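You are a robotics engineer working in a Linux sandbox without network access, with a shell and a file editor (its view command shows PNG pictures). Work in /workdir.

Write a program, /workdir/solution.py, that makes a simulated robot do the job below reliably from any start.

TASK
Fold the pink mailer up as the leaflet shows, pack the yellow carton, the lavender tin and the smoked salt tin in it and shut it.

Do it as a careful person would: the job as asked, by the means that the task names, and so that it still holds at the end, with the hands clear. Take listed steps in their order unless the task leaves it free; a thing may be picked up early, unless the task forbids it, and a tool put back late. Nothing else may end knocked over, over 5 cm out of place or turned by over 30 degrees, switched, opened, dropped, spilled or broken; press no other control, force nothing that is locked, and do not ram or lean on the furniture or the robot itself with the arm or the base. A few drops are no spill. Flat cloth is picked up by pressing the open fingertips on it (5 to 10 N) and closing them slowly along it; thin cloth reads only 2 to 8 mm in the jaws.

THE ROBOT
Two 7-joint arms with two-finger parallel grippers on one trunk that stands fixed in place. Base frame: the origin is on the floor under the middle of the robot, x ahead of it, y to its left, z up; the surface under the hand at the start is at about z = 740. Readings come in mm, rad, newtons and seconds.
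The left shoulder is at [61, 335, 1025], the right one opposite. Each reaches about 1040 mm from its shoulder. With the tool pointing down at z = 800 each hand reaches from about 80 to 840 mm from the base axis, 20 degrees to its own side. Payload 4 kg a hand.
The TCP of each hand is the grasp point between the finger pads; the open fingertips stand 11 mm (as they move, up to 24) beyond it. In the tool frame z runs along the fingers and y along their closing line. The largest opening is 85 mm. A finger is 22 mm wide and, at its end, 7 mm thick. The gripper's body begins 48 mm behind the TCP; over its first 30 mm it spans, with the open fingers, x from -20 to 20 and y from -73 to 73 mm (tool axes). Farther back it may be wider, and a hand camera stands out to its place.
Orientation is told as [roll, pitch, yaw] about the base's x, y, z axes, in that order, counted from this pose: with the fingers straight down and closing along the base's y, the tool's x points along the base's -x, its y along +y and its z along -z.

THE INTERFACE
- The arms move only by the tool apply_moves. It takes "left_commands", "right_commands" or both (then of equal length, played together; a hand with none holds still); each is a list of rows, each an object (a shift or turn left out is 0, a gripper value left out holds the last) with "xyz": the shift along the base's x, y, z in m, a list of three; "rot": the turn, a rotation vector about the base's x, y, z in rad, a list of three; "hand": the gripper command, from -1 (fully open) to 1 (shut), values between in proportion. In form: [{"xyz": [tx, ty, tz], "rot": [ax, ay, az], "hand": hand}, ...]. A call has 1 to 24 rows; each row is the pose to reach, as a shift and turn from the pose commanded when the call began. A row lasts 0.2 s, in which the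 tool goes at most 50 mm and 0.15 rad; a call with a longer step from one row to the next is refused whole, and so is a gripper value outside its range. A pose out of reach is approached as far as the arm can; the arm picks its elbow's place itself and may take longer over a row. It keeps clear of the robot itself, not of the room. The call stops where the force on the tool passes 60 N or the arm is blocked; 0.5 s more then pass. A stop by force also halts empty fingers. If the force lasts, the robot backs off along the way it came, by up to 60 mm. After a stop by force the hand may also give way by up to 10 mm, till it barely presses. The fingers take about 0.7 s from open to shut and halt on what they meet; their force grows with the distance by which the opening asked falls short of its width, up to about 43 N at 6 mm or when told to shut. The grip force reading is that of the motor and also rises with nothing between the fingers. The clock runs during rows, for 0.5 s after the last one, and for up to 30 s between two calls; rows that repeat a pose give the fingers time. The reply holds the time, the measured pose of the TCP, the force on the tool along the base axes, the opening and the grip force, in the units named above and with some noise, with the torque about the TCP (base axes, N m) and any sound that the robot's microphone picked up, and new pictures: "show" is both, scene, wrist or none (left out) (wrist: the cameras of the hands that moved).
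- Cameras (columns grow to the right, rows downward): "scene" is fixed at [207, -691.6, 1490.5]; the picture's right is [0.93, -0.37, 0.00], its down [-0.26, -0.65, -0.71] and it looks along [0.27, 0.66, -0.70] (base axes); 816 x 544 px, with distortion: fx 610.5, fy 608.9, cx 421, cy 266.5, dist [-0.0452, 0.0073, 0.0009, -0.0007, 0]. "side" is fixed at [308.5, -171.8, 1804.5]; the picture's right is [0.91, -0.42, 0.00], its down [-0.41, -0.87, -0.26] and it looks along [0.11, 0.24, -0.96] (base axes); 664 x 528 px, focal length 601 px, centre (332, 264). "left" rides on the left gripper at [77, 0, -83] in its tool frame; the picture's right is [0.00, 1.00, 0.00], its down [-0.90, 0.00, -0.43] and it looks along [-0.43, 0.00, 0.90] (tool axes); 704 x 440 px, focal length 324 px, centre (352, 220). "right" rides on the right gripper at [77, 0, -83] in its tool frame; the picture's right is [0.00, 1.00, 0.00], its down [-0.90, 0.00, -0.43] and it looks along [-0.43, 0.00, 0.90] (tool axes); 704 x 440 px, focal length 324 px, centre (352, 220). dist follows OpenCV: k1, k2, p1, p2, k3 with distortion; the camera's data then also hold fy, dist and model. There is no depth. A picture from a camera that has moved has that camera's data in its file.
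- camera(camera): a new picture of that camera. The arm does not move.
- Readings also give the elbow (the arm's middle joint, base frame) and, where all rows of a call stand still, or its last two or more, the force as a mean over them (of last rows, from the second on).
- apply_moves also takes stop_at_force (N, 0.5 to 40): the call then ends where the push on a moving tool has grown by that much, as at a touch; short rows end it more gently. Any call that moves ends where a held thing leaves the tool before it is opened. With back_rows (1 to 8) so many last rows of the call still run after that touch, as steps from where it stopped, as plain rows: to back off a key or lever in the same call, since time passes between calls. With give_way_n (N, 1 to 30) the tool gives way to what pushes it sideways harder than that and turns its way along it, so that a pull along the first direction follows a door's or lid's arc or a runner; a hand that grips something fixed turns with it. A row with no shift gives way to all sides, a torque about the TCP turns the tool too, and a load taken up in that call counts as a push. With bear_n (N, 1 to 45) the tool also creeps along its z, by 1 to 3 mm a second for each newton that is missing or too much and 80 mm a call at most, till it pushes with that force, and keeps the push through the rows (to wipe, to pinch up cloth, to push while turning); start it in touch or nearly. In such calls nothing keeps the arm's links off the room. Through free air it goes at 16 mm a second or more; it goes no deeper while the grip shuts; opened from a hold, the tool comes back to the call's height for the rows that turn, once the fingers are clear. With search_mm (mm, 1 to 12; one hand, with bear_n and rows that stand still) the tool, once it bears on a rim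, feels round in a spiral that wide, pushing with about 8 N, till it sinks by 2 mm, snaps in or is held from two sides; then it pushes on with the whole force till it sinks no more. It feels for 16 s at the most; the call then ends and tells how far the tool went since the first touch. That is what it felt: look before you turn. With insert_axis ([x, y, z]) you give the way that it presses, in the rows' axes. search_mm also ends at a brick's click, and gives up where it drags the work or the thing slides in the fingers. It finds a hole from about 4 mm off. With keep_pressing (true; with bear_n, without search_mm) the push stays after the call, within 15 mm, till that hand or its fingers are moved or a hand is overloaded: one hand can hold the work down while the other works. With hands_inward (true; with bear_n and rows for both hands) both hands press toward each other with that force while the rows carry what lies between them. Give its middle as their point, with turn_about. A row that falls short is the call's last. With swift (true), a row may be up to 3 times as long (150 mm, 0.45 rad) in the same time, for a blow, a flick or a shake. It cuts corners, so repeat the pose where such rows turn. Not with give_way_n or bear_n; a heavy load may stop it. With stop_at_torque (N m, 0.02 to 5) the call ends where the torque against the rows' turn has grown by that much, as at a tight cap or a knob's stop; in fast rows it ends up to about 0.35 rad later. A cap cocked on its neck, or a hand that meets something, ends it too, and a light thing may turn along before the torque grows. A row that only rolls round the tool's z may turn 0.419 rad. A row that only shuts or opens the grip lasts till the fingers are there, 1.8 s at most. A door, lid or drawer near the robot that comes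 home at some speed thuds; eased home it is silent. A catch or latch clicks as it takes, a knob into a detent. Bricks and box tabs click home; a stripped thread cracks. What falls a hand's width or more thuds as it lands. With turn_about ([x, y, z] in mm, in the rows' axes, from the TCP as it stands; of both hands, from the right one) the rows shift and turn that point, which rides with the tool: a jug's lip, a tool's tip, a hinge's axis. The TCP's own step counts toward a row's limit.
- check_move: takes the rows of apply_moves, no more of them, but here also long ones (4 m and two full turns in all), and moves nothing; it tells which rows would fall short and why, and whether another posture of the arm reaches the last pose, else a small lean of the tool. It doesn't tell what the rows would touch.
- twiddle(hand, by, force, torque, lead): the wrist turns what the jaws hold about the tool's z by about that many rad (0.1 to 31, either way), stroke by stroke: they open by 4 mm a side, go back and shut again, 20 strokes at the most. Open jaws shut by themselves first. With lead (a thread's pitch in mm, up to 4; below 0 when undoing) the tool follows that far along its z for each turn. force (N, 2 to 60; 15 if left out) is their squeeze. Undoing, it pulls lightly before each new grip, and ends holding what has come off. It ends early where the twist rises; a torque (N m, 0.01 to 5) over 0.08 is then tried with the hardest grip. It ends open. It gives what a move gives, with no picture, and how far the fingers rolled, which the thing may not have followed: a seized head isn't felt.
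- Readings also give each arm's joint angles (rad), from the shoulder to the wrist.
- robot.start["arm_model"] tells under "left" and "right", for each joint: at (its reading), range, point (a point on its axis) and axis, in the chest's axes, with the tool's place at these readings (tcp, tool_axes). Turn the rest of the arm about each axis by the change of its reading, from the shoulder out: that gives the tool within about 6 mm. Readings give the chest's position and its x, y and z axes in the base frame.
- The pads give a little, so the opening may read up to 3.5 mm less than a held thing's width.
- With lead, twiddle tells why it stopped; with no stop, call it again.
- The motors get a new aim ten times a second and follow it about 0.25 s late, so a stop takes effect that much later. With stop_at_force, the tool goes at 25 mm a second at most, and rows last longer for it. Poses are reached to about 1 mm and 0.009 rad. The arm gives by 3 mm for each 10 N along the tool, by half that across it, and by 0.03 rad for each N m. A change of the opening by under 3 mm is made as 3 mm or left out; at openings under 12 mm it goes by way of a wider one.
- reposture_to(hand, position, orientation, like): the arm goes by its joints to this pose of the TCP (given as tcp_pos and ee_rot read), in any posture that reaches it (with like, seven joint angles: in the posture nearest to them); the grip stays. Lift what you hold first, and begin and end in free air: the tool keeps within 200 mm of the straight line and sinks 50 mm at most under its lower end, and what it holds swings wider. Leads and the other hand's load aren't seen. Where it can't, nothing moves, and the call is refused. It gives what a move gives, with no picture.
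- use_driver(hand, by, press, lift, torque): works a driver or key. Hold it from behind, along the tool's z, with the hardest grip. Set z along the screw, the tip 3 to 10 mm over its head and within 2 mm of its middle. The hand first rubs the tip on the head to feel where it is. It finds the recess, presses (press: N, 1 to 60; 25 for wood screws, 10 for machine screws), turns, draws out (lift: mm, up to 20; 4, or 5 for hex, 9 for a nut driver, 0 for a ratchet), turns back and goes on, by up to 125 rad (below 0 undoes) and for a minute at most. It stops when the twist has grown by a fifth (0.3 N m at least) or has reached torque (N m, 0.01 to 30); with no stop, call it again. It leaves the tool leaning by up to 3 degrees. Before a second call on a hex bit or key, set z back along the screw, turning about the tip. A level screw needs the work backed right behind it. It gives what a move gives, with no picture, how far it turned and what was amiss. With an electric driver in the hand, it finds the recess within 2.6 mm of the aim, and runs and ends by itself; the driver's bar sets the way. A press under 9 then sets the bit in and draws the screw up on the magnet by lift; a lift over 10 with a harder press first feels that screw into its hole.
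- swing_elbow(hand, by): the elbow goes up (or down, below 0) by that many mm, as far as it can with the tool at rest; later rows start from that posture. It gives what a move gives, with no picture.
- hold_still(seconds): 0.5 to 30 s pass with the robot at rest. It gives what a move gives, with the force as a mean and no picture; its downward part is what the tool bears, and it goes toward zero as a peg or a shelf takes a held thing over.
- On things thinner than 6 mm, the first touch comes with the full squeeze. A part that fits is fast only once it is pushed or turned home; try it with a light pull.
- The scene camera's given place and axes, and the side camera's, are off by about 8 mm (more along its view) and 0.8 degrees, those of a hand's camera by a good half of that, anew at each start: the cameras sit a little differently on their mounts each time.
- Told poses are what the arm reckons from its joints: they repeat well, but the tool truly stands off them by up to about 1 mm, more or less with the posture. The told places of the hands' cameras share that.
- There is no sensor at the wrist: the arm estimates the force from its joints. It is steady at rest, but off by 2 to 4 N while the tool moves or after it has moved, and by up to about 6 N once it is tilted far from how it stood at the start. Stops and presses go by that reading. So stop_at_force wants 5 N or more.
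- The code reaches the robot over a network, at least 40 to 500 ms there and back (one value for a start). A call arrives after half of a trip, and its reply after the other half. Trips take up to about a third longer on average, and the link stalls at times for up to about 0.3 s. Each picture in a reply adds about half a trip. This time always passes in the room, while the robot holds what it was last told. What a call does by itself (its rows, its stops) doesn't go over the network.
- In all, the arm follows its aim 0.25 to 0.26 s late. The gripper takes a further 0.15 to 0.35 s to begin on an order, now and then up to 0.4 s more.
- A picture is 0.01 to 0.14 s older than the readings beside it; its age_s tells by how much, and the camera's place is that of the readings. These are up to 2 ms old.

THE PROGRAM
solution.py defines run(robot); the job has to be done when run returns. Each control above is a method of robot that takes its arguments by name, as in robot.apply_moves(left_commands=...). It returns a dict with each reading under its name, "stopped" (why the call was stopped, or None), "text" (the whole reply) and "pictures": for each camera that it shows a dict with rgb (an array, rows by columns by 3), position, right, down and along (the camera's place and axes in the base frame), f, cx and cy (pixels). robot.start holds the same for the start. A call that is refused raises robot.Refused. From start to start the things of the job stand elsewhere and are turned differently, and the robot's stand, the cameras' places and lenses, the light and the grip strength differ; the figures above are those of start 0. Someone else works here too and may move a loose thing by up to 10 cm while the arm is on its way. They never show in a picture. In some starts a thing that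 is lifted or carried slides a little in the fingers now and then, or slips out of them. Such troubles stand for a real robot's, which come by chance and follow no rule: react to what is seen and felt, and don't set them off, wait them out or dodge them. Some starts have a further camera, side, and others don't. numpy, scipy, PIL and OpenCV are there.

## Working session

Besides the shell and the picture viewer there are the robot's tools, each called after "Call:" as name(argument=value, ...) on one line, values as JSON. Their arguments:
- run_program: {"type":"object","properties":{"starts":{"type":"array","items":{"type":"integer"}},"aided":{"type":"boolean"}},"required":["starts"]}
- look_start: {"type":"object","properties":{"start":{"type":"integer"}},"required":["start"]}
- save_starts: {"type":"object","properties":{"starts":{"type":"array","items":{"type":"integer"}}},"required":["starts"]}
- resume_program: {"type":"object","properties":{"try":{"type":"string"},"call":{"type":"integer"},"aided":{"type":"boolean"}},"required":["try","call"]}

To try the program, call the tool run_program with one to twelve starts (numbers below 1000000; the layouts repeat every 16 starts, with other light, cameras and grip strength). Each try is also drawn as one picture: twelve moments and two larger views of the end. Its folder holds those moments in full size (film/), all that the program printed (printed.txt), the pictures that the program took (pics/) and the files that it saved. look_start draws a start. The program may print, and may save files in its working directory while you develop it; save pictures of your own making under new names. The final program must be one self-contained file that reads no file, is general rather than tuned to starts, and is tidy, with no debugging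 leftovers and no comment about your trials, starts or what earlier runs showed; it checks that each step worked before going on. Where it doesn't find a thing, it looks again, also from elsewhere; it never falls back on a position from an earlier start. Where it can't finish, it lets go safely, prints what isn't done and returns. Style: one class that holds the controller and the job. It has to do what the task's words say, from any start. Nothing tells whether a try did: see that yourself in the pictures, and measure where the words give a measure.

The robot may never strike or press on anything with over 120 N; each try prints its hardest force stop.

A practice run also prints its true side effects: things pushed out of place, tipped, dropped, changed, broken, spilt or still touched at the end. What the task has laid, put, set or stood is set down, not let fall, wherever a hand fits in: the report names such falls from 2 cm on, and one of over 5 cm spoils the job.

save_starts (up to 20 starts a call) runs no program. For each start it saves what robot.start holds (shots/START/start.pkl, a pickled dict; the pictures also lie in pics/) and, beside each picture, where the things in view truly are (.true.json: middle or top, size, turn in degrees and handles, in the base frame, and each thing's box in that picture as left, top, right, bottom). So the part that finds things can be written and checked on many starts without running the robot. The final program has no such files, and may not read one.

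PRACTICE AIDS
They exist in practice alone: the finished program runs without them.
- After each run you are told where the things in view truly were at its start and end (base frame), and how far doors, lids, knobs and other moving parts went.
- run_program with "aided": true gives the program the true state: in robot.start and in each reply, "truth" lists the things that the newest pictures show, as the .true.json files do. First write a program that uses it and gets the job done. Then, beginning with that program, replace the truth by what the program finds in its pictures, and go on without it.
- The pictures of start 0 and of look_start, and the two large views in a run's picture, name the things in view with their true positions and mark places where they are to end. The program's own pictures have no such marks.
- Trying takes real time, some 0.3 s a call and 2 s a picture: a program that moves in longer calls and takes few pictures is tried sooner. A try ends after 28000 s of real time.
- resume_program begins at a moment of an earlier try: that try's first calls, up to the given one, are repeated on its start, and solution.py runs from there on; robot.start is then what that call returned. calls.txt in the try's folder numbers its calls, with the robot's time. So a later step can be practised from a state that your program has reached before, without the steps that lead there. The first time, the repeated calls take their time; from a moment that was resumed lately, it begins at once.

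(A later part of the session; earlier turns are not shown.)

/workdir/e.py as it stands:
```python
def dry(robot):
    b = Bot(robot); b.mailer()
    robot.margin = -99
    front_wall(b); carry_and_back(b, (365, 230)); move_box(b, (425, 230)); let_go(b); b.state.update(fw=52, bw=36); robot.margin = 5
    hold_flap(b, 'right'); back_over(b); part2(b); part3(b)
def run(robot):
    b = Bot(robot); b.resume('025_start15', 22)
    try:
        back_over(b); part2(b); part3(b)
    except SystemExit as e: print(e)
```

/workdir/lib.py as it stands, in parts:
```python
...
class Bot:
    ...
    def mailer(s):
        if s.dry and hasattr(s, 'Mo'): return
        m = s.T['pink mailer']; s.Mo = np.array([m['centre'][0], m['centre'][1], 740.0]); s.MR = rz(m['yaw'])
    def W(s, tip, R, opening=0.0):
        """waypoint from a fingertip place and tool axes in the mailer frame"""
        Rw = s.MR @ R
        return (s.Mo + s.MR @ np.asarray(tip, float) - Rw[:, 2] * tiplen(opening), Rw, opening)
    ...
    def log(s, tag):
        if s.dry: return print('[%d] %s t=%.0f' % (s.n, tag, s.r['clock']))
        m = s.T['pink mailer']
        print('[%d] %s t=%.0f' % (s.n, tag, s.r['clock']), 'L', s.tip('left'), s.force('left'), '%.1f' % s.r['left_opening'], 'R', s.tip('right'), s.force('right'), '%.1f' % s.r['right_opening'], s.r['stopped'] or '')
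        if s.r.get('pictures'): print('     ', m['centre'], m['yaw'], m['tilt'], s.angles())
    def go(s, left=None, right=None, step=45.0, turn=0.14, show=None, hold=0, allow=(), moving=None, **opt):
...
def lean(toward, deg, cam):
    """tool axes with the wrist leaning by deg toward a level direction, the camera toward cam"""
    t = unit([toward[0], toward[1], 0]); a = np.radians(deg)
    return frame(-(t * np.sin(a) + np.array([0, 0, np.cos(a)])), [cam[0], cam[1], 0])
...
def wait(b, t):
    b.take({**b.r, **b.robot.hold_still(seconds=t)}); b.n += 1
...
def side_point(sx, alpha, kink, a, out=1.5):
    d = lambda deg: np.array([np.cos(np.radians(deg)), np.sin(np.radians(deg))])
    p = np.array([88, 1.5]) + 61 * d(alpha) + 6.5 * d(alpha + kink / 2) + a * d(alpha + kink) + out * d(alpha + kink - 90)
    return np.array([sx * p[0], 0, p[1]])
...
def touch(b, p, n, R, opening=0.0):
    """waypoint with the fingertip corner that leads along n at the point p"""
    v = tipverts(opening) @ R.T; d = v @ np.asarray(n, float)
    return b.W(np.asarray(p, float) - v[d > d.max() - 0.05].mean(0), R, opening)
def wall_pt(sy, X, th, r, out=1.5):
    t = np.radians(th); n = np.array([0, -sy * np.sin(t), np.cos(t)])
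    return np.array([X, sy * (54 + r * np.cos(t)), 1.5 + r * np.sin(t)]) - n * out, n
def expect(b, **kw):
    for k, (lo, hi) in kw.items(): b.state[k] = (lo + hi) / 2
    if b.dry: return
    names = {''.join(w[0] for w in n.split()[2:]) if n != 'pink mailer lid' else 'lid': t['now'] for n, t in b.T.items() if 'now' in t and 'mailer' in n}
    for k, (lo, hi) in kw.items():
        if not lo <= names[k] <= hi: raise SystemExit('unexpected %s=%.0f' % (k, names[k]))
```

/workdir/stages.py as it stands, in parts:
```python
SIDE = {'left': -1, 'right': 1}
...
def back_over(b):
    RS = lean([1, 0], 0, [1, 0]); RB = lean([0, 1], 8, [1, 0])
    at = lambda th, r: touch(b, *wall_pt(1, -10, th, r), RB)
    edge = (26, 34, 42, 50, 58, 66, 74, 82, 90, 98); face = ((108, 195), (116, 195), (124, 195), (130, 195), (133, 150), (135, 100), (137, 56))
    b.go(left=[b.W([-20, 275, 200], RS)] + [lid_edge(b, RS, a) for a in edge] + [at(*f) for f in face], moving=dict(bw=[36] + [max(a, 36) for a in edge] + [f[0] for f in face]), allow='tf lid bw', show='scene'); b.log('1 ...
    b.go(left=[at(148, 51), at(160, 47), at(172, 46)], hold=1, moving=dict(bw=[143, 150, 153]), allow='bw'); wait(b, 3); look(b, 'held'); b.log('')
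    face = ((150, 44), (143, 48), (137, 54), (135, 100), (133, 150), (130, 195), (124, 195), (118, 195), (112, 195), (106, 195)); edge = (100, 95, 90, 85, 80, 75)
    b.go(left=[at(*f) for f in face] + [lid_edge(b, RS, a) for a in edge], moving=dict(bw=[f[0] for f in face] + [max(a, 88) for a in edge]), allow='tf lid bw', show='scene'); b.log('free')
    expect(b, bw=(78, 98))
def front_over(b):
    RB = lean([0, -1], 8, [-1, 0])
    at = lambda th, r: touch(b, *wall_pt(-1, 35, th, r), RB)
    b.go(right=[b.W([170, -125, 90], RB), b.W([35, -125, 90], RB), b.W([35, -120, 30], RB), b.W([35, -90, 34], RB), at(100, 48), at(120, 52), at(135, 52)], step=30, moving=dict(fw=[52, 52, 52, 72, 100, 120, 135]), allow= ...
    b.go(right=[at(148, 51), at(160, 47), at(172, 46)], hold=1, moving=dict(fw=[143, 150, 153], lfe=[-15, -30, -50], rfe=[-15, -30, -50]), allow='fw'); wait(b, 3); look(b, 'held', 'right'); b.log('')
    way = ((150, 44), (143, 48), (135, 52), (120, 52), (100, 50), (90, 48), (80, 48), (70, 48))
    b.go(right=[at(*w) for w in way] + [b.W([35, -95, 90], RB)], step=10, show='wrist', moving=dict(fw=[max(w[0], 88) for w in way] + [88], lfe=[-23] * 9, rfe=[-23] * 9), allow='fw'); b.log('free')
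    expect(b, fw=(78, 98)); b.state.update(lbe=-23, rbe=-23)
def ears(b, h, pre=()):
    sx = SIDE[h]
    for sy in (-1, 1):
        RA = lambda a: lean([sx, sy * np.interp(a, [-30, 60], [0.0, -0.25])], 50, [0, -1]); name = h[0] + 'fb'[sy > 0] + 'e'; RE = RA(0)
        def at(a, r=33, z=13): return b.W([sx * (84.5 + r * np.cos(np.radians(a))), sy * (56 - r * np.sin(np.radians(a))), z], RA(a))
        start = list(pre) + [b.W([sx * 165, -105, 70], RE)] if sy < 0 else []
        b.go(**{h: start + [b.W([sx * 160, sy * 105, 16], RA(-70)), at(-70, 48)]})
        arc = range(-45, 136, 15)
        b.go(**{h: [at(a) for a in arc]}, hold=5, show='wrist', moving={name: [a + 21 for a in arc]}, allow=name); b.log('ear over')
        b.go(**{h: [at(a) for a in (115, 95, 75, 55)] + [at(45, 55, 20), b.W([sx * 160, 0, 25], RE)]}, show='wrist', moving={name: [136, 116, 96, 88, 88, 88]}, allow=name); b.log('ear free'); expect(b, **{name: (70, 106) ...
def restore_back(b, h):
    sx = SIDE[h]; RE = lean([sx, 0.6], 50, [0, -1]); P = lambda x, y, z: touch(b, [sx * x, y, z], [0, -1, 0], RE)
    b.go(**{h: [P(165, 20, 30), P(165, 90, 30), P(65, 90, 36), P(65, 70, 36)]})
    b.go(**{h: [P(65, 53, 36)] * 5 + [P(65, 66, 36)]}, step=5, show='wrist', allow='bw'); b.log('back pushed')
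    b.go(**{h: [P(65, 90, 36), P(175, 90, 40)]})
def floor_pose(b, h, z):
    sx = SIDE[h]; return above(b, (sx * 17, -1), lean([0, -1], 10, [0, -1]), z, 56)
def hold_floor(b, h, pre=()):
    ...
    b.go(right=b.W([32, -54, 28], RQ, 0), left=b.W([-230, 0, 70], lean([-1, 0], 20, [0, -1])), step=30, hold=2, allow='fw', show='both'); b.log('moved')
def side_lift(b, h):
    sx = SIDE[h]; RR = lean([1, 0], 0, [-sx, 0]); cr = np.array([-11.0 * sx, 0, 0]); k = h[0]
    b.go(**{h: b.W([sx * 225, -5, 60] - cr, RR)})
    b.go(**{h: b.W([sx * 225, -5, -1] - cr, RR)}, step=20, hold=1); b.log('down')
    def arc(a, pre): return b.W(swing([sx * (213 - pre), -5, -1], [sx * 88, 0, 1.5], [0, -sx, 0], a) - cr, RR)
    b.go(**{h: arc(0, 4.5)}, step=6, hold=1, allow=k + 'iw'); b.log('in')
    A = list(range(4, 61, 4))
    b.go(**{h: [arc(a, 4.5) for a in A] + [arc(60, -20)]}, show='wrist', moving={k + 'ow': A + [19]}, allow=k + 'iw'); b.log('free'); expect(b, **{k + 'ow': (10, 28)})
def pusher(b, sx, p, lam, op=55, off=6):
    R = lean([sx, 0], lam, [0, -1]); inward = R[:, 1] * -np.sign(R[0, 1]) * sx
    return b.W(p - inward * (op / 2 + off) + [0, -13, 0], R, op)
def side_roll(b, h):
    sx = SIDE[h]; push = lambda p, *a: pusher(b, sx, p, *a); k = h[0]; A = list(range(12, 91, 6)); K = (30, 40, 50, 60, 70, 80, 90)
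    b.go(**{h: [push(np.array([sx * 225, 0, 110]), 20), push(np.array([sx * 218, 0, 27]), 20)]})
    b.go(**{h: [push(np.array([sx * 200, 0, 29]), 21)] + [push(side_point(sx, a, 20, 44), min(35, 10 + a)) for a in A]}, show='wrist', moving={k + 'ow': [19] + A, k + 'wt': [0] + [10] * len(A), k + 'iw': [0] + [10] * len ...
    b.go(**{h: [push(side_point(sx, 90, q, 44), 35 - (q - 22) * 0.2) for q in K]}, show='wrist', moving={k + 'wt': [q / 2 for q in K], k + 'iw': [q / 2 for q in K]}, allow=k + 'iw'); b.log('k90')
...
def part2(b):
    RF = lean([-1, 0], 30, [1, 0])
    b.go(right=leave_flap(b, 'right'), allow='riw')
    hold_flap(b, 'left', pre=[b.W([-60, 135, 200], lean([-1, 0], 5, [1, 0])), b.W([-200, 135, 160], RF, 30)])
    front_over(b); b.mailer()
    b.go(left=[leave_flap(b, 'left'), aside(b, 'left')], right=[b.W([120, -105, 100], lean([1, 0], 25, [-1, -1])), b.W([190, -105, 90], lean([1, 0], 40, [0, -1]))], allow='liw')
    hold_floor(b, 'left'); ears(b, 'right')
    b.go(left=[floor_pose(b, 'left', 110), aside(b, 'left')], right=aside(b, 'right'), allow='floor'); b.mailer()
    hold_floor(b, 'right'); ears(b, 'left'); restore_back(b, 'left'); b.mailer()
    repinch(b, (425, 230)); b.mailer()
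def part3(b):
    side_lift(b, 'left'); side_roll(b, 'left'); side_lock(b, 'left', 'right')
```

Call:
resume_program(try="025_start15", call=22, aided=true)

```text
start 15: the program ran to its end; ended at 183 s after 45 calls; force stops 0; side effects: gift box front is still touched; picture: runs/026_start15/film.png
truly, at the start (base frame, mm): pink mailer middle [440.0, 183.0, 741.0], turned -78.0 degrees; yellow carton middle [488.0, -304.0, 755.0], turned 7.0 degrees; pink mailer inside top [444.0, 184.0, 743.0], turned -78.0 degrees; lavender tin middle [468.0, -146.0, 756.0], turned 7.0 degrees; smoked salt tin middle [478.0, -225.0, 756.0], turned 7.0 degrees; pink mailer right back ear middle [544.0, 94.0, 741.0], turned to 0.0 degrees (shut 90.0, open 0.0); pink mailer back wall middle [523.0, 201.0, 741.0], turned to -0.0 degrees (shut 90.0, open 0.0); pink mailer right outer wall middle [465.0, 67.0, 741.0], turned to -0.0 degrees (shut 90.0, open 0.0); pink mailer right lid wing middle [625.0, 121.0, 741.0], turned to 0.0 degrees (shut 90.0, open 0.0); orange prep tray middle [478.0, -227.0, 745.0], turned 7.0 degrees; pink mailer lid middle [604.0, 218.0, 741.0], turned to -0.0 degrees (shut 90.0, open 0.0); pink mailer right wall top middle [472.0, 34.0, 741.0], turned to 0.0 degrees (shut 90.0, open 0.0); pink mailer right inner wall middle [479.0, 1.0, 741.0], turned to 0.0 degrees (shut 90.0, open 0.0); pink mailer right front ear middle [381.0, 60.0, 741.0], turned to -0.0 degrees (shut 90.0, open 0.0); pink mailer left back ear middle [499.0, 307.0, 741.0], turned to 0.0 degrees (shut 90.0, open 0.0); pink mailer front wall middle [358.0, 166.0, 741.0], turned to 0.0 degrees (shut 90.0, open 0.0)
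truly, at the end (base frame, mm): pink mailer middle [426.0, 229.0, 742.0], turned -90.0 degrees; yellow carton middle [488.0, -304.0, 755.0], turned 7.0 degrees; pink mailer inside top [430.0, 229.0, 743.0], turned -90.0 degrees; pink mailer front wall middle [372.0, 229.0, 772.0], turned to 89.8 degrees (shut 90.0, open 0.0); pink mailer right front ear middle [396.0, 142.0, 771.0], turned to 83.6 degrees (shut 90.0, open 0.0); pink mailer right back ear middle [463.0, 142.0, 775.0], turned to 83.3 degrees (shut 90.0, open 0.0); pink mailer right outer wall middle [426.0, 110.0, 742.0], turned to 0.2 degrees (shut 90.0, open 0.0); pink mailer left lid wing middle [500.0, 329.0, 854.0], turned to 1.3 degrees (shut 90.0, open 0.0); pink mailer back wall middle [486.0, 229.0, 772.0], turned to 79.2 degrees (shut 90.0, open 0.0); pink mailer left front ear middle [396.0, 316.0, 771.0], turned to 84.9 degrees (shut 90.0, open 0.0); pink mailer right wall top middle [426.0, 76.0, 742.0], turned to -0.5 degrees (shut 90.0, open 0.0); pink mailer lid middle [501.0, 229.0, 853.0], turned to 0.8 degrees (shut 90.0, open 0.0); pink mailer left inner wall middle [426.0, 415.0, 742.0], turned to -0.7 degrees (shut 90.0, open 0.0); pink mailer left wall top middle [426.0, 382.0, 742.0], turned to -0.6 degrees (shut 90.0, open 0.0); pink mailer left back ear middle [463.0, 317.0, 775.0], turned to 82.3 degrees (shut 90.0, open 0.0); pink mailer right lid wing middle [501.0, 130.0, 853.0], turned to 0.2 degrees (shut 90.0, open 0.0)
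truly, parts that move: pink mailer right back ear turns from 90 (shut) to 0 (open) degrees: 0 at the start, -41.1 to 152.3 on the way, 83.3 at the end; pink mailer back wall turns from 90 (shut) to 0 (open) degrees: -0 at the start, -0 to 152.6 on the way, 79.2 at the end; pink mailer right outer wall turns from 90 (shut) to 0 (open) degrees: -0 at the start, -0.1 to 0.4 on the way, 0.2 at the end; pink mailer right lid wing turns from 90 (shut) to 0 (open) degrees: 0 at the start, 0 to 0.2 on the way, 0.2 at the end; pink mailer lid turns from 90 (shut) to 0 (open) degrees: -0 at the start, -0 to 1.5 on the way, 0.8 at the end; pink mailer right wall top turns from 90 (shut) to 0 (open) degrees: 0 at the start, -0.6 to 0 on the way, -0.5 at the end; pink mailer right inner wall turns from 90 (shut) to 0 (open) degrees: 0 at the start, 0 to 0.7 on the way, 0.5 at the end; pink mailer right front ear turns from 90 (shut) to 0 (open) degrees: -0 at the start, -45 to 152.7 on the way, 83.6 at the end
3.4 -3.4 -0.6] 0.0 
      [434.0, 227.0, 741.0] -88.0 0 bw=77 fw=80 lbe=-20 low=0 lid=1 rbe=152 rfe=84 riw=0 rlw=0 row=0 rwt=-1
[46] ear free t=127 L [-16.   10.4   4.1] [-2.3 -1.6 29.3] 58.3 R [160.2  -0.5  25.9] [ 0.6 -1.2 -3.3] 0.0 
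      [434.0, 227.0, 741.0] -88.0 0 bw=77 fw=80 lbe=-20 lfe=-22 low=0 lid=1 rbe=83 rfe=84 riw=0 row=0 rwt=-1
   >> stopped in row 2 (left hand): the held thing left the tool; the commanded pose is now the measured one
[50] hold t=135 L [-189.6  -19.6  110.4] [-0.8  0.3  0.2] 0.0 R [16.3  9.9  4.2] [ 3.  -2.2 13.8] 57.2 
[52] ear over t=141 L [-61.  -32.5  13.3] [-1.1  2.5 -2.7] 0.0 R [16.1 10.   4.2] [ 3.  -2.1 15. ] 57.2 
      [434.0, 228.0, 741.0] -88.0 0 bw=77 fw=80 lbe=-20 lfe=158 liw=1 low=0 lwt=-1 lid=1 rbe=83 rfe=84 row=0
[53] ear free t=143 L [-160.5    0.4   25.7] [-1.5 -0.  -1.9] 0.0 R [16.1 10.   4.2] [ 2.9 -1.9 14.7] 57.2 
      [434.0, 228.0, 741.0] -88.0 0 bw=77 fw=79 lbe=-20 lfe=85 liw=1 low=0 lwt=-1 lid=1 rbe=83 rfe=84 row=0
[55] ear over t=150 L [-60.8  32.2  13.9] [-0.4  0.6 -0.6] 0.0 R [16.  10.2  4.2] [ 2.8 -1.9 14.9] 57.2 
      [434.0, 229.0, 741.0] -88.0 0 bw=80 fw=79 lbe=153 lfe=85 llw=1 low=0 lwt=-1 lid=1 rbe=83 rfe=84 row=0
[56] ear free t=152 L [-159.8    0.7   24.9] [-0.3  1.4 -1. ] 0.0 R [16.  10.2  4.2] [ 2.7 -1.9 14.9] 57.2 
      [434.0, 229.0, 741.0] -88.0 0 bw=80 fw=79 lbe=82 lfe=85 liw=1 low=0 lwt=-1 lid=1 rbe=83 rfe=84 row=0
[58] back pushed t=158 L [-62.   77.1  32.9] [-0.6  0.6 -3.1] 0.0 R [16.  10.   4.2] [ 2.1 -2.2 14.8] 57.2 
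      [434.0, 229.0, 741.0] -88.0 0 bw=87 fw=79 lbe=82 lfe=85 llw=1 low=0 lwt=-1 lid=1 rbe=83 rfe=84 row=0
   >> stopped in row 3 (right hand): the held thing left the tool; the commanded pose is now the measured one
[62] pinch t=170 L [-169.8   98.2   37.7] [ 0.4  0.7 -2.5] 0.0 R [ 31.5 -53.2  28.7] [-1.2 -1.8  0.5] 2.9 
[63] moved t=172 L [-230.    -0.6   70.9] [-1.   0.6 -2.9] 0.0 R [ 31.  -53.9  28.8] [0.3 0.3 1.4] 2.9 
      [426.0, 230.0, 742.0] -90.0 0 bw=82 fw=90 lfe=85 liw=1 lwt=-1 lid=1 rbe=83 rfe=84 rlw=0 row=0 rwt=-0
[65] down t=177 L [-235.3   -6.3    0.1] [-0.2 -0.5  0.4] 0.0 R [ 31.2 -54.5  28.8] [-0.  -1.3  2.3] 2.9 
[66] in t=179 L [-223.2   -5.1    0.2] [-5.6  0.9  2.4] 0.0 R [ 33.2 -55.   28.5] [ 3.2 -0.8  4.1] 2.9 
[67] free t=183 L [-173.4   -5.7  126.3] [ 0.3  0.4 -0.4] 0.0 R [ 31.4 -54.7  28.7] [ 2.4 -0.9  0.9] 2.9 
      [426.0, 229.0, 742.0] -90.0 0 bw=79 fw=90 lfe=85 liw=-1 llw=1 lwt=-1 lid=1 rbe=83 rfe=84 row=0 rwt=-0
unexpected low=0
```

```bash
cd /workdir; cut -c1-200 $(ls -d runs/* | tail -1)/printed.txt | head -50
```

```text
[23] 137 t=64 L [-9.7 18.7 40.3] [0.2 0.4 1.3] 0.0 R [180.    0.4   7.3] [ 6.5 -5.  27.1] 68.4 
      [429.0, 227.0, 742.0] -89.0 0 bw=134 fw=52 lbe=-0 llw=1 lid=1 rbe=-0 rfe=0 riw=1 rlw=0 row=-0 rwt=-1
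[26] held [429.0, 227.0, 741.0] -89.0 0 bw=153 fw=52 lbe=-41 lfe=0 llw=1 low=0 lid=1 rbe=-41 rfe=0 riw=1 rlw=0 row=0 rwt=-1
[26]  t=70 L [-8.7 16.  21.9] [-0.6  5.7 22. ] 0.0 R [180.    0.3   7.4] [ 6.2 -4.7 26.5] 68.4 
      [429.0, 227.0, 741.0] -89.0 0 bw=153 fw=52 lbe=-41 lfe=0 llw=1 low=0 lid=1 rbe=-41 rfe=0 riw=1 rlw=0 row=0 rwt=-1
[27] free t=74 L [-19.8 124.4 186.5] [ 0.5 -0.  -0.8] 0.0 R [179.9   0.2   7.4] [ 6.  -5.7 26.9] 68.4 
      [429.0, 227.0, 742.0] -89.0 0 bw=86 fw=52 llw=1 lid=2 rbe=-20 rfe=0 riw=1 rlw=0 row=-0 rwt=-1 tf=1
   >> stopped in row 2 (right hand): the held thing left the tool; the commanded pose is now the measured one
[31] hold t=82 L [-179.7    0.3    7.7] [ 0.9 -2.2 35. ] 68.8 R [185.9  -0.2  65.4] [-0.4 -0.3 -2. ] 65.5 
[35] held [437.0, 228.0, 741.0] -87.0 0 bw=85 fw=154 lbe=-20 lfe=-45 liw=1 low=-0 lwt=-1 lid=1 rbe=-20 rfe=-45 row=0
[35]  t=91 L [-180.5    1.8    7.8] [ 0.7 -0.  35.4] 68.8 R [33.3 -6.4 24.1] [ 5.3 -3.1 18.9] 0.0 
      [437.0, 228.0, 741.0] -87.0 0 bw=85 fw=154 lbe=-20 lfe=-45 liw=1 low=-0 lwt=-1 lid=1 rbe=-20 rfe=-45 row=0
[36] free t=97 L [-180.3    1.1    7.8] [ 0.1 -0.3 35.2] 68.8 R [ 34.6 -94.9  89.8] [-1.  -0.3 -1.4] 0.0 
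      [434.0, 227.0, 742.0] -88.0 0 fw=87 lbe=-20 lfe=-22 liw=1 llw=1 low=-0 lwt=-1 lid=1 rfe=-22 rlw=0 row=0
   >> stopped in row 4 (left hand): the held thing left the tool; the commanded pose is now the measured one
[40] hold t=106 L [-16.5  10.3   3.9] [-2.7 -2.  28.9] 58.9 R [ 190.3 -105.1   90.4] [ 0.  -1.5 -0.8] 0.0 
[42] ear over t=114 L [-16.3  10.4   3.9] [-2.4 -1.6 29.1] 58.9 R [ 62.  -33.   13.6] [ 1.  -0.9 -1.8] 0.0 
      [434.0, 228.0, 741.0] -88.0 0 bw=85 fw=81 lbe=-20 lfe=-22 low=0 lid=1 rfe=153 riw=0 rlw=0 row=0 rwt=-1
[43] ear free t=116 L [-16.1  10.3   4.1] [-2.3 -1.9 29.7] 58.3 R [160.   -1.   25.7] [-0.3 -1.6 -2.4] 0.0 
      [434.0, 227.0, 741.0] -88.0 0 bw=85 fw=80 lbe=-20 lfe=-22 low=0 lid=1 rbe=-20 rfe=84 riw=0 row=0 rwt=-1
[45] ear over t=124 L [-16.1  10.3   4.1] [-2.3 -1.6 29.5] 58.3 R [62.2 32.6 13.2] [ 3.4 -3.4 -0.6] 0.0 
      [434.0, 227.0, 741.0] -88.0 0 bw=77 fw=80 lbe=-20 low=0 lid=1 rbe=152 rfe=84 riw=0 rlw=0 row=0 rwt=-1
[46] ear free t=127 L [-16.   10.4   4.1] [-2.3 -1.6 29.3] 58.3 R [160.2  -0.5  25.9] [ 0.6 -1.2 -3.3] 0.0 
      [434.0, 227.0, 741.0] -88.0 0 bw=77 fw=80 lbe=-20 lfe=-22 low=0 lid=1 rbe=83 rfe=84 riw=0 row=0 rwt=-1
   >> stopped in row 2 (left hand): the held thing left the tool; the commanded pose is now the measured one
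[50] hold t=135 L [-189.6  -19.6  110.4] [-0.8  0.3  0.2] 0.0 R [16.3  9.9  4.2] [ 3.  -2.2 13.8] 57.2 
[52] ear over t=141 L [-61.  -32.5  13.3] [-1.1  2.5 -2.7] 0.0 R [16.1 10.   4.2] [ 3.  -2.1 15. ] 57.2 
      [434.0, 228.0, 741.0] -88.0 0 bw=77 fw=80 lbe=-20 lfe=158 liw=1 low=0 lwt=-1 lid=1 rbe=83 rfe=84 row=0
[53] ear free t=143 L [-160.5    0.4   25.7] [-1.5 -0.  -1.9] 0.0 R [16.1 10.   4.2] [ 2.9 -1.9 14.7] 57.2 
      [434.0, 228.0, 741.0] -88.0 0 bw=77 fw=79 lbe=-20 lfe=85 liw=1 low=0 lwt=-1 lid=1 rbe=83 rfe=84 row=0
[55] ear over t=150 L [-60.8  32.2  13.9] [-0.4  0.6 -0.6] 0.0 R [16.  10.2  4.2] [ 2.8 -1.9 14.9] 57.2 
      [434.0, 229.0, 741.0] -88.0 0 bw=80 fw=79 lbe=153 lfe=85 llw=1 low=0 lwt=-1 lid=1 rbe=83 rfe=84 row=0
[56] ear free t=152 L [-159.8    0.7   24.9] [-0.3  1.4 -1. ] 0.0 R [16.  10.2  4.2] [ 2.7 -1.9 14.9] 57.2 
      [434.0, 229.0, 741.0] -88.0 0 bw=80 fw=79 lbe=82 lfe=85 liw=1 low=0 lwt=-1 lid=1 rbe=83 rfe=84 row=0
[58] back pushed t=158 L [-62.   77.1  32.9] [-0.6  0.6 -3.1] 0.0 R [16.  10.   4.2] [ 2.1 -2.2 14.8] 57.2 
      [434.0, 229.0, 741.0] -88.0 0 bw=87 fw=79 lbe=82 lfe=85 llw=1 low=0 lwt=-1 lid=1 rbe=83 rfe=84 row=0
   >> stopped in row 3 (right hand): the held thing left the tool; the commanded pose is now the measured one
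[62] pinch t=170 L [-169.8   98.2   37.7] [ 0.4  0.7 -2.5] 0.0 R [ 31.5 -53.2  28.7] [-1.2 -1.8  0.5] 2.9 
[63] moved t=172 L [-230.    -0.6   70.9] [-1.   0.6 -2.9] 0.0 R [ 31.  -53.9  28.8] [0.3 0.3 1.4] 2.9 
      [426.0, 230.0, 742.0] -90.0 0 bw=82 fw=90 lfe=85 liw=1 lwt=-1 lid=1 rbe=83 rfe=84 rlw=0 row=0 rwt=-0
[65] down t=177 L [-235.3   -6.3    0.1] [-0.2 -0.5  0.4] 0.0 R [ 31.2 -54.5  28.8] [-0.  -1.3  2.3] 2.9 
[66] in t=179 L [-223.2   -5.1    0.2] [-5.6  0.9  2.4] 0.0 R [ 33.2 -55.   28.5] [ 3.2 -0.8  4.1] 2.9 
[67] free t=183 L [-173.4   -5.7  126.3] [ 0.3  0.4 -0.4] 0.0 R [ 31.4 -54.7  28.7] [ 2.4 -0.9  0.9] 2.9 
      [426.0, 229.0, 742.0] -90.0 0 bw=79 fw=90 lfe=85 liw=-1 llw=1 lwt=-1 lid=1 rbe=83 rfe=84 row=0 rwt=-0
unexpected low=0
```

```bash
cd /workdir
python3 - <<'E'
s=open('stages.py').read()
s=s.replace("b.go(left=[at(148, 51), at(160, 47), at(172, 46)], hold=1, moving=dict(bw=[143, 150, 153]), allow='bw'); wait(b, 3)","b.go(left=[b.W([-10, 54 - y, z], RB) for y, z in ((41, 26), (43, 12), (44, -2))], hold=1, moving=dict(bw=[148, 158, 162]), allow='bw lid floor'); wait(b, 3)")
s=s.replace("face = ((150, 44), (143, 48), (137, 54), (135, 100)","face = ((160, 47), (150, 50), (137, 54), (135, 100)")
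s=s.replace("b.go(right=[at(143, 48), at(152, 44), at(166, 41)], hold=1, moving=dict(fw=[143, 150, 153], lfe=[-15, -30, -50], rfe=[-15, -30, -50]), allow='fw')","b.go(right=[b.W([35, -54 + y, z], RB) for y, z in ((39, 26), (42, 12), (44, -2))], hold=1, moving=dict(fw=[148, 158, 162], lfe=[-25, -60, -78], rfe=[-25, -60, -78]), allow='fw floor')")
s=s.replace("way = ((150, 44), (143, 48), (135, 52)","way = ((160, 47), (150, 50), (135, 52)").replace("lfe=[-23] * 9, rfe=[-23] * 9","lfe=[-45] * 9, rfe=[-45] * 9").replace("lbe=-23, rbe=-23","lbe=-45, rbe=-45").replace("(78, 98)","(80, 102)")
s=s.replace("at = lambda th, r: touch(b, *wall_pt(-1, 35, th, r), RB)","at = lambda th, r: touch(b, *wall_pt(-1, -20, th, r), RB)").replace("b.W([35, -125, 90], RB), b.W([35, -120, 30], RB), b.W([35, -90, 34], RB)","b.W([-20, -125, 90], RB), b.W([-20, -120, 30], RB), b.W([-20, -90, 34], RB)").replace("b.W([35, -54 + y, z], RB)","b.W([-20, -54 + y, z], RB)").replace("b.W([35, -95, 90], RB)","b.W([-20, -95, 90], RB)")
s=s.replace("-20, th, r), RB)\n    b.go(right","0, th, r), RB)\n    b.go(right").replace("b.W([-20, -125, 90]","b.W([0, -125, 90]").replace("b.W([-20, -120, 30]","b.W([0, -120, 30]").replace("b.W([-20, -90, 34]","b.W([0, -90, 34]").replace("b.W([-20, -54 + y","b.W([0, -54 + y").replace("b.W([-20, -95, 90]","b.W([0, -95, 90]")
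s=s.replace("wall_pt(-1, 0, th, r)","wall_pt(-1, 25, th, r)").replace("b.W([0, -125, 90]","b.W([25, -125, 90]").replace("b.W([0, -120, 30]","b.W([25, -120, 30]").replace("b.W([0, -90, 34]","b.W([25, -90, 34]").replace("b.W([0, -54 + y","b.W([25, -54 + y").replace("b.W([0, -95, 90]","b.W([25, -95, 90]")
s=s.replace("start = list(pre) + [b.W([sx * 165, -105, 70], RE)] if sy < 0 else []","start = list(pre) + [b.W([sx * 165, -120, 70], RE)] if sy < 0 else []")
s=s.replace("b.go(**{h: start + [b.W([sx * 160, sy * 105, 16], RA(-70)), at(-70, 48)]})\n        arc = range(-45, 136, 15)","b.go(**{h: start + [b.W([sx * 160, sy * 118, 16], RA(-70)), at(-76, 60)]})\n        arc = range(-60, 136, 15)")
s=s.replace("b.go(**{h: [at(a) for a in arc]}, hold=5, show='wrist', moving={name: [a + 21 for a in arc]}","b.go(**{h: [at(a, np.interp(a, [-60, -15], [44, 33])) for a in arc]}, hold=5, show='wrist', moving={name: [a + 21 for a in arc]}")
s=s.replace("ears(b, 'left'); restore_back(b, 'left'); b.mailer()","ears(b, 'left'); b.mailer()")
a=s.index('def side_lift'); c=s.index('def pusher')
s=s[:a]+'''def side_lift(b, h, o, pivot, tilt):
    sx = SIDE[h]; R = lean([sx, 0], 55, [-sx, 0]); k = h[0]
    p0, R0_ = b.cmd[o]; Q = Rot.from_rotvec(b.MR[:, 1] * -sx * np.radians(tilt)).as_matrix(); c = b.Mo + b.MR @ [-sx * pivot, 0, 0]
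    b.go(**{h: [b.W([sx * 245, -10, 70], R), b.W([sx * 240, -10, 14], R)], o: [(p0, R0_, 0), (c + Q @ (p0 - c), Q @ R0_, 0)]}, allow='fw liw low', hold=1, show='wrist'); b.log('tilted')
    b.state[k + 'ow'] = 25
    b.go(**{h: b.W([sx * 192, -10, 13], R)}, allow=k + 'iw')
    b.go(**{o: (p0, R0_, 0)}, step=12, show='both', allow='fw liw low'); b.log('lowered')
    def at(a, r):
        t = np.radians(a); n = np.array([-sx * np.sin(t), 0, np.cos(t)])
        return b.W(np.array([sx * (88 + r * np.cos(t)), -10, 1.5 + r * np.sin(t)]) - 1.5 * n - R[:, 0] * 11, R)
    way = ((16, 100), (25, 100), (35, 100), (45, 98), (55, 92), (62, 70), (68, 48), (78, 48), (88, 48))
    b.go(**{h: [at(*w) for w in way]}, hold=2, show='wrist', moving={k + 'ow': [max(w[0], 22) for w in way]}, allow='%siw %swt %sow' % (k, k, k)); b.log('up')
    way = ((75, 48), (62, 55), (50, 85), (40, 100), (28, 110), (22, 150))
    b.go(**{h: [at(*w) for w in way]}, show='wrist', moving={k + 'ow': [max(w[0], 40) for w in way]}, allow='%siw %swt %sow' % (k, k, k)); b.log('free'); expect(b, **{k + 'ow': (28, 52)})
'''+s[c:]
s=s.replace("""A = list(range(12, 91, 6)); K""","""A = list(range(24, 91, 6)); K""")
s=s.replace("b.go(**{h: [push(np.array([sx * 225, 0, 110]), 20), push(np.array([sx * 218, 0, 27]), 20)]})","b.go(**{h: [push(np.array([sx * 235, 0, 90]), 30), push(np.array([sx * 215, 0, 45]), 30)]})")
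s=s.replace("b.go(**{h: [push(np.array([sx * 200, 0, 29]), 21)] + [push(side_point(sx, a, 20, 44), min(35, 10 + a)) for a in A]}, show='wrist', moving={k + 'ow': [19] + A, k + 'wt': [0] + [10] * len(A), k + 'iw': [0] + [10] * len(A)}","b.go(**{h: [push(side_point(sx, a, 20, 44), 35) for a in A]}, show='wrist', moving={k + 'ow': [max(a, 40) for a in A], k + 'wt': [0, 0, 3] + [10] * (len(A) - 3), k + 'iw': [0, 0, 3] + [10] * (len(A) - 3)}")
s=s.replace("side_lift(b, 'left');","side_lift(b, 'left', 'right', 213, 8);")
open('stages.py','w').write(s)
E
sed -i "s/b.resume('025_start15', 22)/b.resume('025_start15', 22)/" e.py
cat lib.py stages.py e.py > solution.py; python3 dry.py | grep -A1 '!!' | cut -c1-260
```

```text
    !! call 16 (17 rows): b ARMS rows 13-16 -3
[16] sweep t=48
--
    !! call 23 (22 rows): l link~tf rows 4-6 -1
[23] 137 t=64
--
    !! call 26 (18 rows): l tip~floor rows 0-0 1
[26] free t=74
--
    !! call 35 (7 rows): l conn~tf rows 5-6 0; l conn~lid rows 6-6 1
    !! call 36 (3 rows): l conn~lid rows 0-2 2
[36] hold t=102
    !! call 38 (19 rows): l conn~lid rows 0-18 2
[38] ear over t=109
    !! call 39 (6 rows): l conn~lid rows 0-5 2
[39] ear free t=111
    !! call 41 (19 rows): l conn~lid rows 0-18 2
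[41] ear over t=118
    !! call 42 (6 rows): l conn~lid rows 0-5 2
[42] ear free t=120
    !! call 43 (9 rows): l conn~lid rows 0-1 1; l conn~tf rows 1-4 0
    !! call 44 (7 rows): r conn~tf rows 5-6 0; r conn~lid rows 6-6 1
    !! call 45 (3 rows): r conn~lid rows 0-2 2
[45] hold t=126
    !! call 47 (19 rows): r conn~lid rows 0-18 2
[47] ear over t=134
    !! call 48 (6 rows): r conn~lid rows 0-5 2
[48] ear free t=136
    !! call 50 (19 rows): r conn~lid rows 0-18 2
[50] ear over t=142
    !! call 51 (6 rows): r conn~lid rows 0-5 2
[51] ear free t=144
    !! call 52 (21 rows): r conn~lid rows 0-1 1; r conn~tf rows 1-3 0
    !! call 53 (7 rows): r link~fw rows 3-6 0
[53] pinch t=152
    !! call 54 (6 rows): r link~fw rows 0-5 0
[54] moved t=154
    !! call 55 (15 rows): r link~fw rows 0-12 0
[55] tilted t=158
    !! call 57 (3 rows): r link~fw rows 1-2 0
[57] lowered t=160
    !! call 58 (11 rows): r link~fw rows 0-10 0; l tip~lfe rows 8-10 4
[58] up t=164
    !! call 59 (6 rows): r link~fw rows 0-5 0; l link~liw rows 1-2 -1
[59] free t=166
    !! call 61 (12 rows): r link~fw rows 0-11 0
[61] 90 t=173
    !! call 62 (7 rows): r link~fw rows 0-6 0
[62] k90 t=175
    !! call 63 (4 rows): l conn~lid rows 0-3 5; l tip~lfe rows 0-3 3; r link~fw rows 0-3 0; l conn~tf rows 1-3 4; l conn~llw rows 1-3 5
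[63] k120 t=177
    !! call 64 (6 rows): l conn~lid rows 0-5 5; l conn~tf rows 0-5 4; l tip~lfe rows 0-5 3; l conn~llw rows 0-5 5; r link~fw rows 0-5 0; l finger~lfe rows 1-5 3
[64] k150 t=179
    !! call 65 (5 rows): l conn~lid rows 0-4 5; l conn~tf rows 0-4 4; l finger~lfe rows 0-4 3; l tip~lfe rows 0-4 3; l conn~llw rows 0-4 5; r link~fw rows 0-4 0; l link~low rows 2-4 4; l link~lwt rows 2-4 4
[65] k170 t=181
    !! call 66 (5 rows): l conn~lid rows 0-4 5; l conn~tf rows 0-4 5; l finger~lfe rows 0-4 -1; l tip~lfe rows 0-4 -1; l link~low rows 0-4 2; l link~lwt rows 0-4 0; l link~liw rows 0-4 2; l conn~llw rows 0-4 5; r link~fw rows 0-4 0
[66] shut t=183
    !! call 67 (4 rows): l conn~lid rows 0-3 5; l conn~tf rows 0-3 5; l conn~llw rows 0-3 5; r link~fw rows 0-3 0
[67] open t=184
```

```bash
cd /workdir; sed -i 's/(sx \* 17, -1), lean(\[0, -1\], 10/(sx * 17, -5), lean([0, -1], 10/; s/way = ((75, 48), (62, 55), (50, 85), (40, 100), (28, 110), (22, 150))/way = ((78, 48), (68, 60), (60, 95), (48, 102), (36, 105), (26, 112), (22, 150))/' stages.py; cat lib.py stages.py e.py > solution.py
```

```text
(no output)
```

Call:
resume_program(try="025_start15", call=22, aided=true)

```text
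start 15: the program ran to its end; ended at 194 s after 52 calls; force stops 0; side effects: gift box front is still touched; gift box left inner is still touched; picture: runs/027_start15/film.png
truly, at the start (base frame, mm): pink mailer middle [440.0, 183.0, 741.0], turned -78.0 degrees; yellow carton middle [488.0, -304.0, 755.0], turned 7.0 degrees; pink mailer inside top [444.0, 184.0, 743.0], turned -78.0 degrees; lavender tin middle [468.0, -146.0, 756.0], turned 7.0 degrees; smoked salt tin middle [478.0, -225.0, 756.0], turned 7.0 degrees; pink mailer right back ear middle [544.0, 94.0, 741.0], turned to 0.0 degrees (shut 90.0, open 0.0); pink mailer back wall middle [523.0, 201.0, 741.0], turned to -0.0 degrees (shut 90.0, open 0.0); pink mailer right outer wall middle [465.0, 67.0, 741.0], turned to -0.0 degrees (shut 90.0, open 0.0); pink mailer right lid wing middle [625.0, 121.0, 741.0], turned to 0.0 degrees (shut 90.0, open 0.0); orange prep tray middle [478.0, -227.0, 745.0], turned 7.0 degrees; pink mailer lid middle [604.0, 218.0, 741.0], turned to -0.0 degrees (shut 90.0, open 0.0); pink mailer right wall top middle [472.0, 34.0, 741.0], turned to 0.0 degrees (shut 90.0, open 0.0); pink mailer right inner wall middle [479.0, 1.0, 741.0], turned to 0.0 degrees (shut 90.0, open 0.0); pink mailer right front ear middle [381.0, 60.0, 741.0], turned to -0.0 degrees (shut 90.0, open 0.0); pink mailer left back ear middle [499.0, 307.0, 741.0], turned to 0.0 degrees (shut 90.0, open 0.0); pink mailer front wall middle [358.0, 166.0, 741.0], turned to 0.0 degrees (shut 90.0, open 0.0)
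truly, at the end (base frame, mm): pink mailer middle [426.0, 228.0, 742.0], turned -90.0 degrees; yellow carton middle [488.0, -304.0, 755.0], turned 7.0 degrees; pink mailer inside top [430.0, 228.0, 743.0], turned -90.0 degrees; lavender tin middle [468.0, -146.0, 756.0], turned 7.0 degrees; smoked salt tin middle [478.0, -225.0, 756.0], turned 7.0 degrees; pink mailer left inner wall middle [426.0, 303.0, 777.0], turned to 106.0 degrees (shut 90.0, open 0.0); pink mailer left outer wall middle [426.0, 317.0, 772.0], turned to 89.3 degrees (shut 90.0, open 0.0); pink mailer left wall top middle [426.0, 314.0, 804.0], turned to 58.9 degrees (shut 90.0, open 0.0); pink mailer left front ear middle [395.0, 313.0, 771.0], turned to 89.4 degrees (shut 90.0, open 0.0); pink mailer front wall middle [372.0, 228.0, 772.0], turned to 89.7 degrees (shut 90.0, open 0.0); pink mailer left back ear middle [461.0, 314.0, 774.0], turned to 89.3 degrees (shut 90.0, open 0.0); pink mailer right front ear middle [395.0, 140.0, 771.0], turned to 82.1 degrees (shut 90.0, open 0.0); pink mailer right back ear middle [461.0, 141.0, 774.0], turned to 84.2 degrees (shut 90.0, open 0.0); pink mailer right outer wall middle [426.0, 109.0, 742.0], turned to 0.4 degrees (shut 90.0, open 0.0); pink mailer left lid wing middle [497.0, 328.0, 854.0], turned to 0.7 degrees (shut 90.0, open 0.0); pink mailer back wall middle [485.0, 228.0, 772.0], turned to 80.7 degrees (shut 90.0, open 0.0)
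truly, parts that move: pink mailer right back ear turns from 90 (shut) to 0 (open) degrees: 0 at the start, -53.8 to 154 on the way, 84.2 at the end; pink mailer back wall turns from 90 (shut) to 0 (open) degrees: -0 at the start, -0 to 156.7 on the way, 80.7 at the end; pink mailer right outer wall turns from 90 (shut) to 0 (open) degrees: -0 at the start, -0.1 to 4.4 on the way, 0.4 at the end; pink mailer right lid wing turns from 90 (shut) to 0 (open) degrees: 0 at the start, 0 to 0.2 on the way, 0.2 at the end; pink mailer lid turns from 90 (shut) to 0 (open) degrees: -0 at the start, -0 to 1.5 on the way, 0.5 at the end; pink mailer right wall top turns from 90 (shut) to 0 (open) degrees: 0 at the start, -0.6 to 1.6 on the way, 1.1 at the end; pink mailer right inner wall turns from 90 (shut) to 0 (open) degrees: 0 at the start, 0 to 0.7 on the way, 0.5 at the end; pink mailer right front ear turns from 90 (shut) to 0 (open) degrees: -0 at the start, -42.6 to 153.2 on the way, 82.1 at the end
e=85 liw=1 low=0 lwt=-1 lid=1 rbe=84 rfe=82 row=0 rwt=-0
[61] tilted t=165 L [-239.4   -9.6   13.5] [-0.9  0.9 -1. ] 0.0 R [ 36.9 -55.1  52.8] [-0.5 -1.7 -1.2] 2.9 
      [426.0, 226.0, 764.0] -90.0 11 bw=79 fw=83 lfe=85 liw=1 low=0 lwt=-1 lid=1 rbe=84 rfe=82 row=4 rwt=2
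[63] lowered t=168 L [-192.2   -9.9   13. ] [-1.5  1.9 -0.3] 0.0 R [ 30.9 -55.3  28.2] [-0.4 -2.5 -0.2] 2.9 
      [426.0, 228.0, 742.0] -90.0 0 bw=79 fw=90 lbe=82 lfe=85 liw=5 low=11 lwt=6 rbe=84 rfe=82 row=1 rwt=1
[64] up t=171 L [-97.8  -9.6  41. ] [-1.8  2.3 -3. ] 0.0 R [ 31.1 -55.   28.6] [ 1.6 -1.  -1. ] 2.9 
      [426.0, 228.0, 742.0] -90.0 0 bw=78 fw=89 lbe=88 lfe=89 liw=1 llw=1 low=86 lwt=-0 rbe=84 rfe=82 row=0
[65] free t=174 L [-234.2   -9.7   47.4] [ 0.6  1.3 -2.7] 0.0 R [ 31.  -55.1  28.4] [ 0.6 -1.6 -1.9] 2.9 
      [426.0, 228.0, 742.0] -90.0 0 bw=78 fw=90 lfe=85 liw=1 low=41 lwt=0 lid=0 rbe=84 rfe=82 row=0 rwt=1
[67] 90 t=180 L [-101.1  -13.1   91.4] [-0.5  0.9 -0.3] 54.7 R [ 31.4 -55.1  28.1] [ 1.8 -1.6 -2.5] 2.9 
      [426.0, 227.0, 742.0] -90.0 0 bw=78 fw=90 lbe=90 lfe=90 liw=8 llw=1 low=90 lwt=9 rbe=84 rfe=82 row=0
[68] k90 t=183 L [-70.4 -12.7  57.3] [-1.5  0.7  1.3] 55.3 R [ 31.  -55.1  28.3] [ 2.2 -0.2 -3.3] 2.9 
      [426.0, 228.0, 742.0] -90.0 0 bw=78 fw=90 lbe=93 lfe=90 liw=34 llw=1 low=90 lwt=55 rbe=84 rfe=82 row=0
[69] k120 t=184 L [-68.7 -12.9  44.4] [ 0.4 -0.5  1.9] 42.5 R [ 30.9 -55.2  28.1] [ 0.6 -1.8 -2.9] 2.9 
      [426.0, 228.0, 742.0] -90.0 0 bw=79 fw=90 lbe=93 lfe=89 liw=46 llw=1 low=89 lwt=72 rbe=84 rfe=82 row=0
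[70] k150 t=187 L [-75.5 -12.7  31.8] [ 2.2 -0.4  1.1] 30.4 R [ 30.8 -55.3  28.1] [ 0.6 -1.2 -3.2] 2.9 
      [426.0, 228.0, 742.0] -90.0 0 bw=79 fw=90 lbe=89 lfe=89 liw=79 llw=1 low=88 lwt=69 rbe=84 rfe=82 row=0
   >> stopped in row 5 (left hand): the held thing left the tool; the commanded pose is now the measured one
[72] k170 t=190 L [-81.4 -13.1  24.7] [2.9 0.9 0.3] 18.0 R [ 30.4 -55.1  28.1] [-0.9 -1.  -2.5] 2.9 
      [426.0, 229.0, 742.0] -90.0 0 bw=80 fw=90 lbe=89 lfe=89 liw=104 llw=1 low=89 lwt=64 rbe=84 rfe=82 row=0
[73] shut t=192 L [-84.7 -12.9  22.1] [2.4 1.2 2. ] 9.2 R [ 31.  -55.4  28. ] [-0.5 -1.3 -2.2] 2.9 
      [426.0, 228.0, 742.0] -90.0 0 bw=80 fw=90 lbe=90 lfe=90 liw=114 llw=1 low=90 lwt=66 rbe=84 rfe=82 row=0
[74] open t=194 L [-84.2 -13.   22.1] [1.6 1.  0.4] 30.1 R [ 31.  -55.4  28.1] [-0.2 -1.5 -2.4] 2.9 
      [426.0, 228.0, 742.0] -90.0 0 bw=81 fw=90 lbe=89 lfe=89 liw=106 llw=1 low=89 lwt=59 rbe=84 rfe=82 row=0
```

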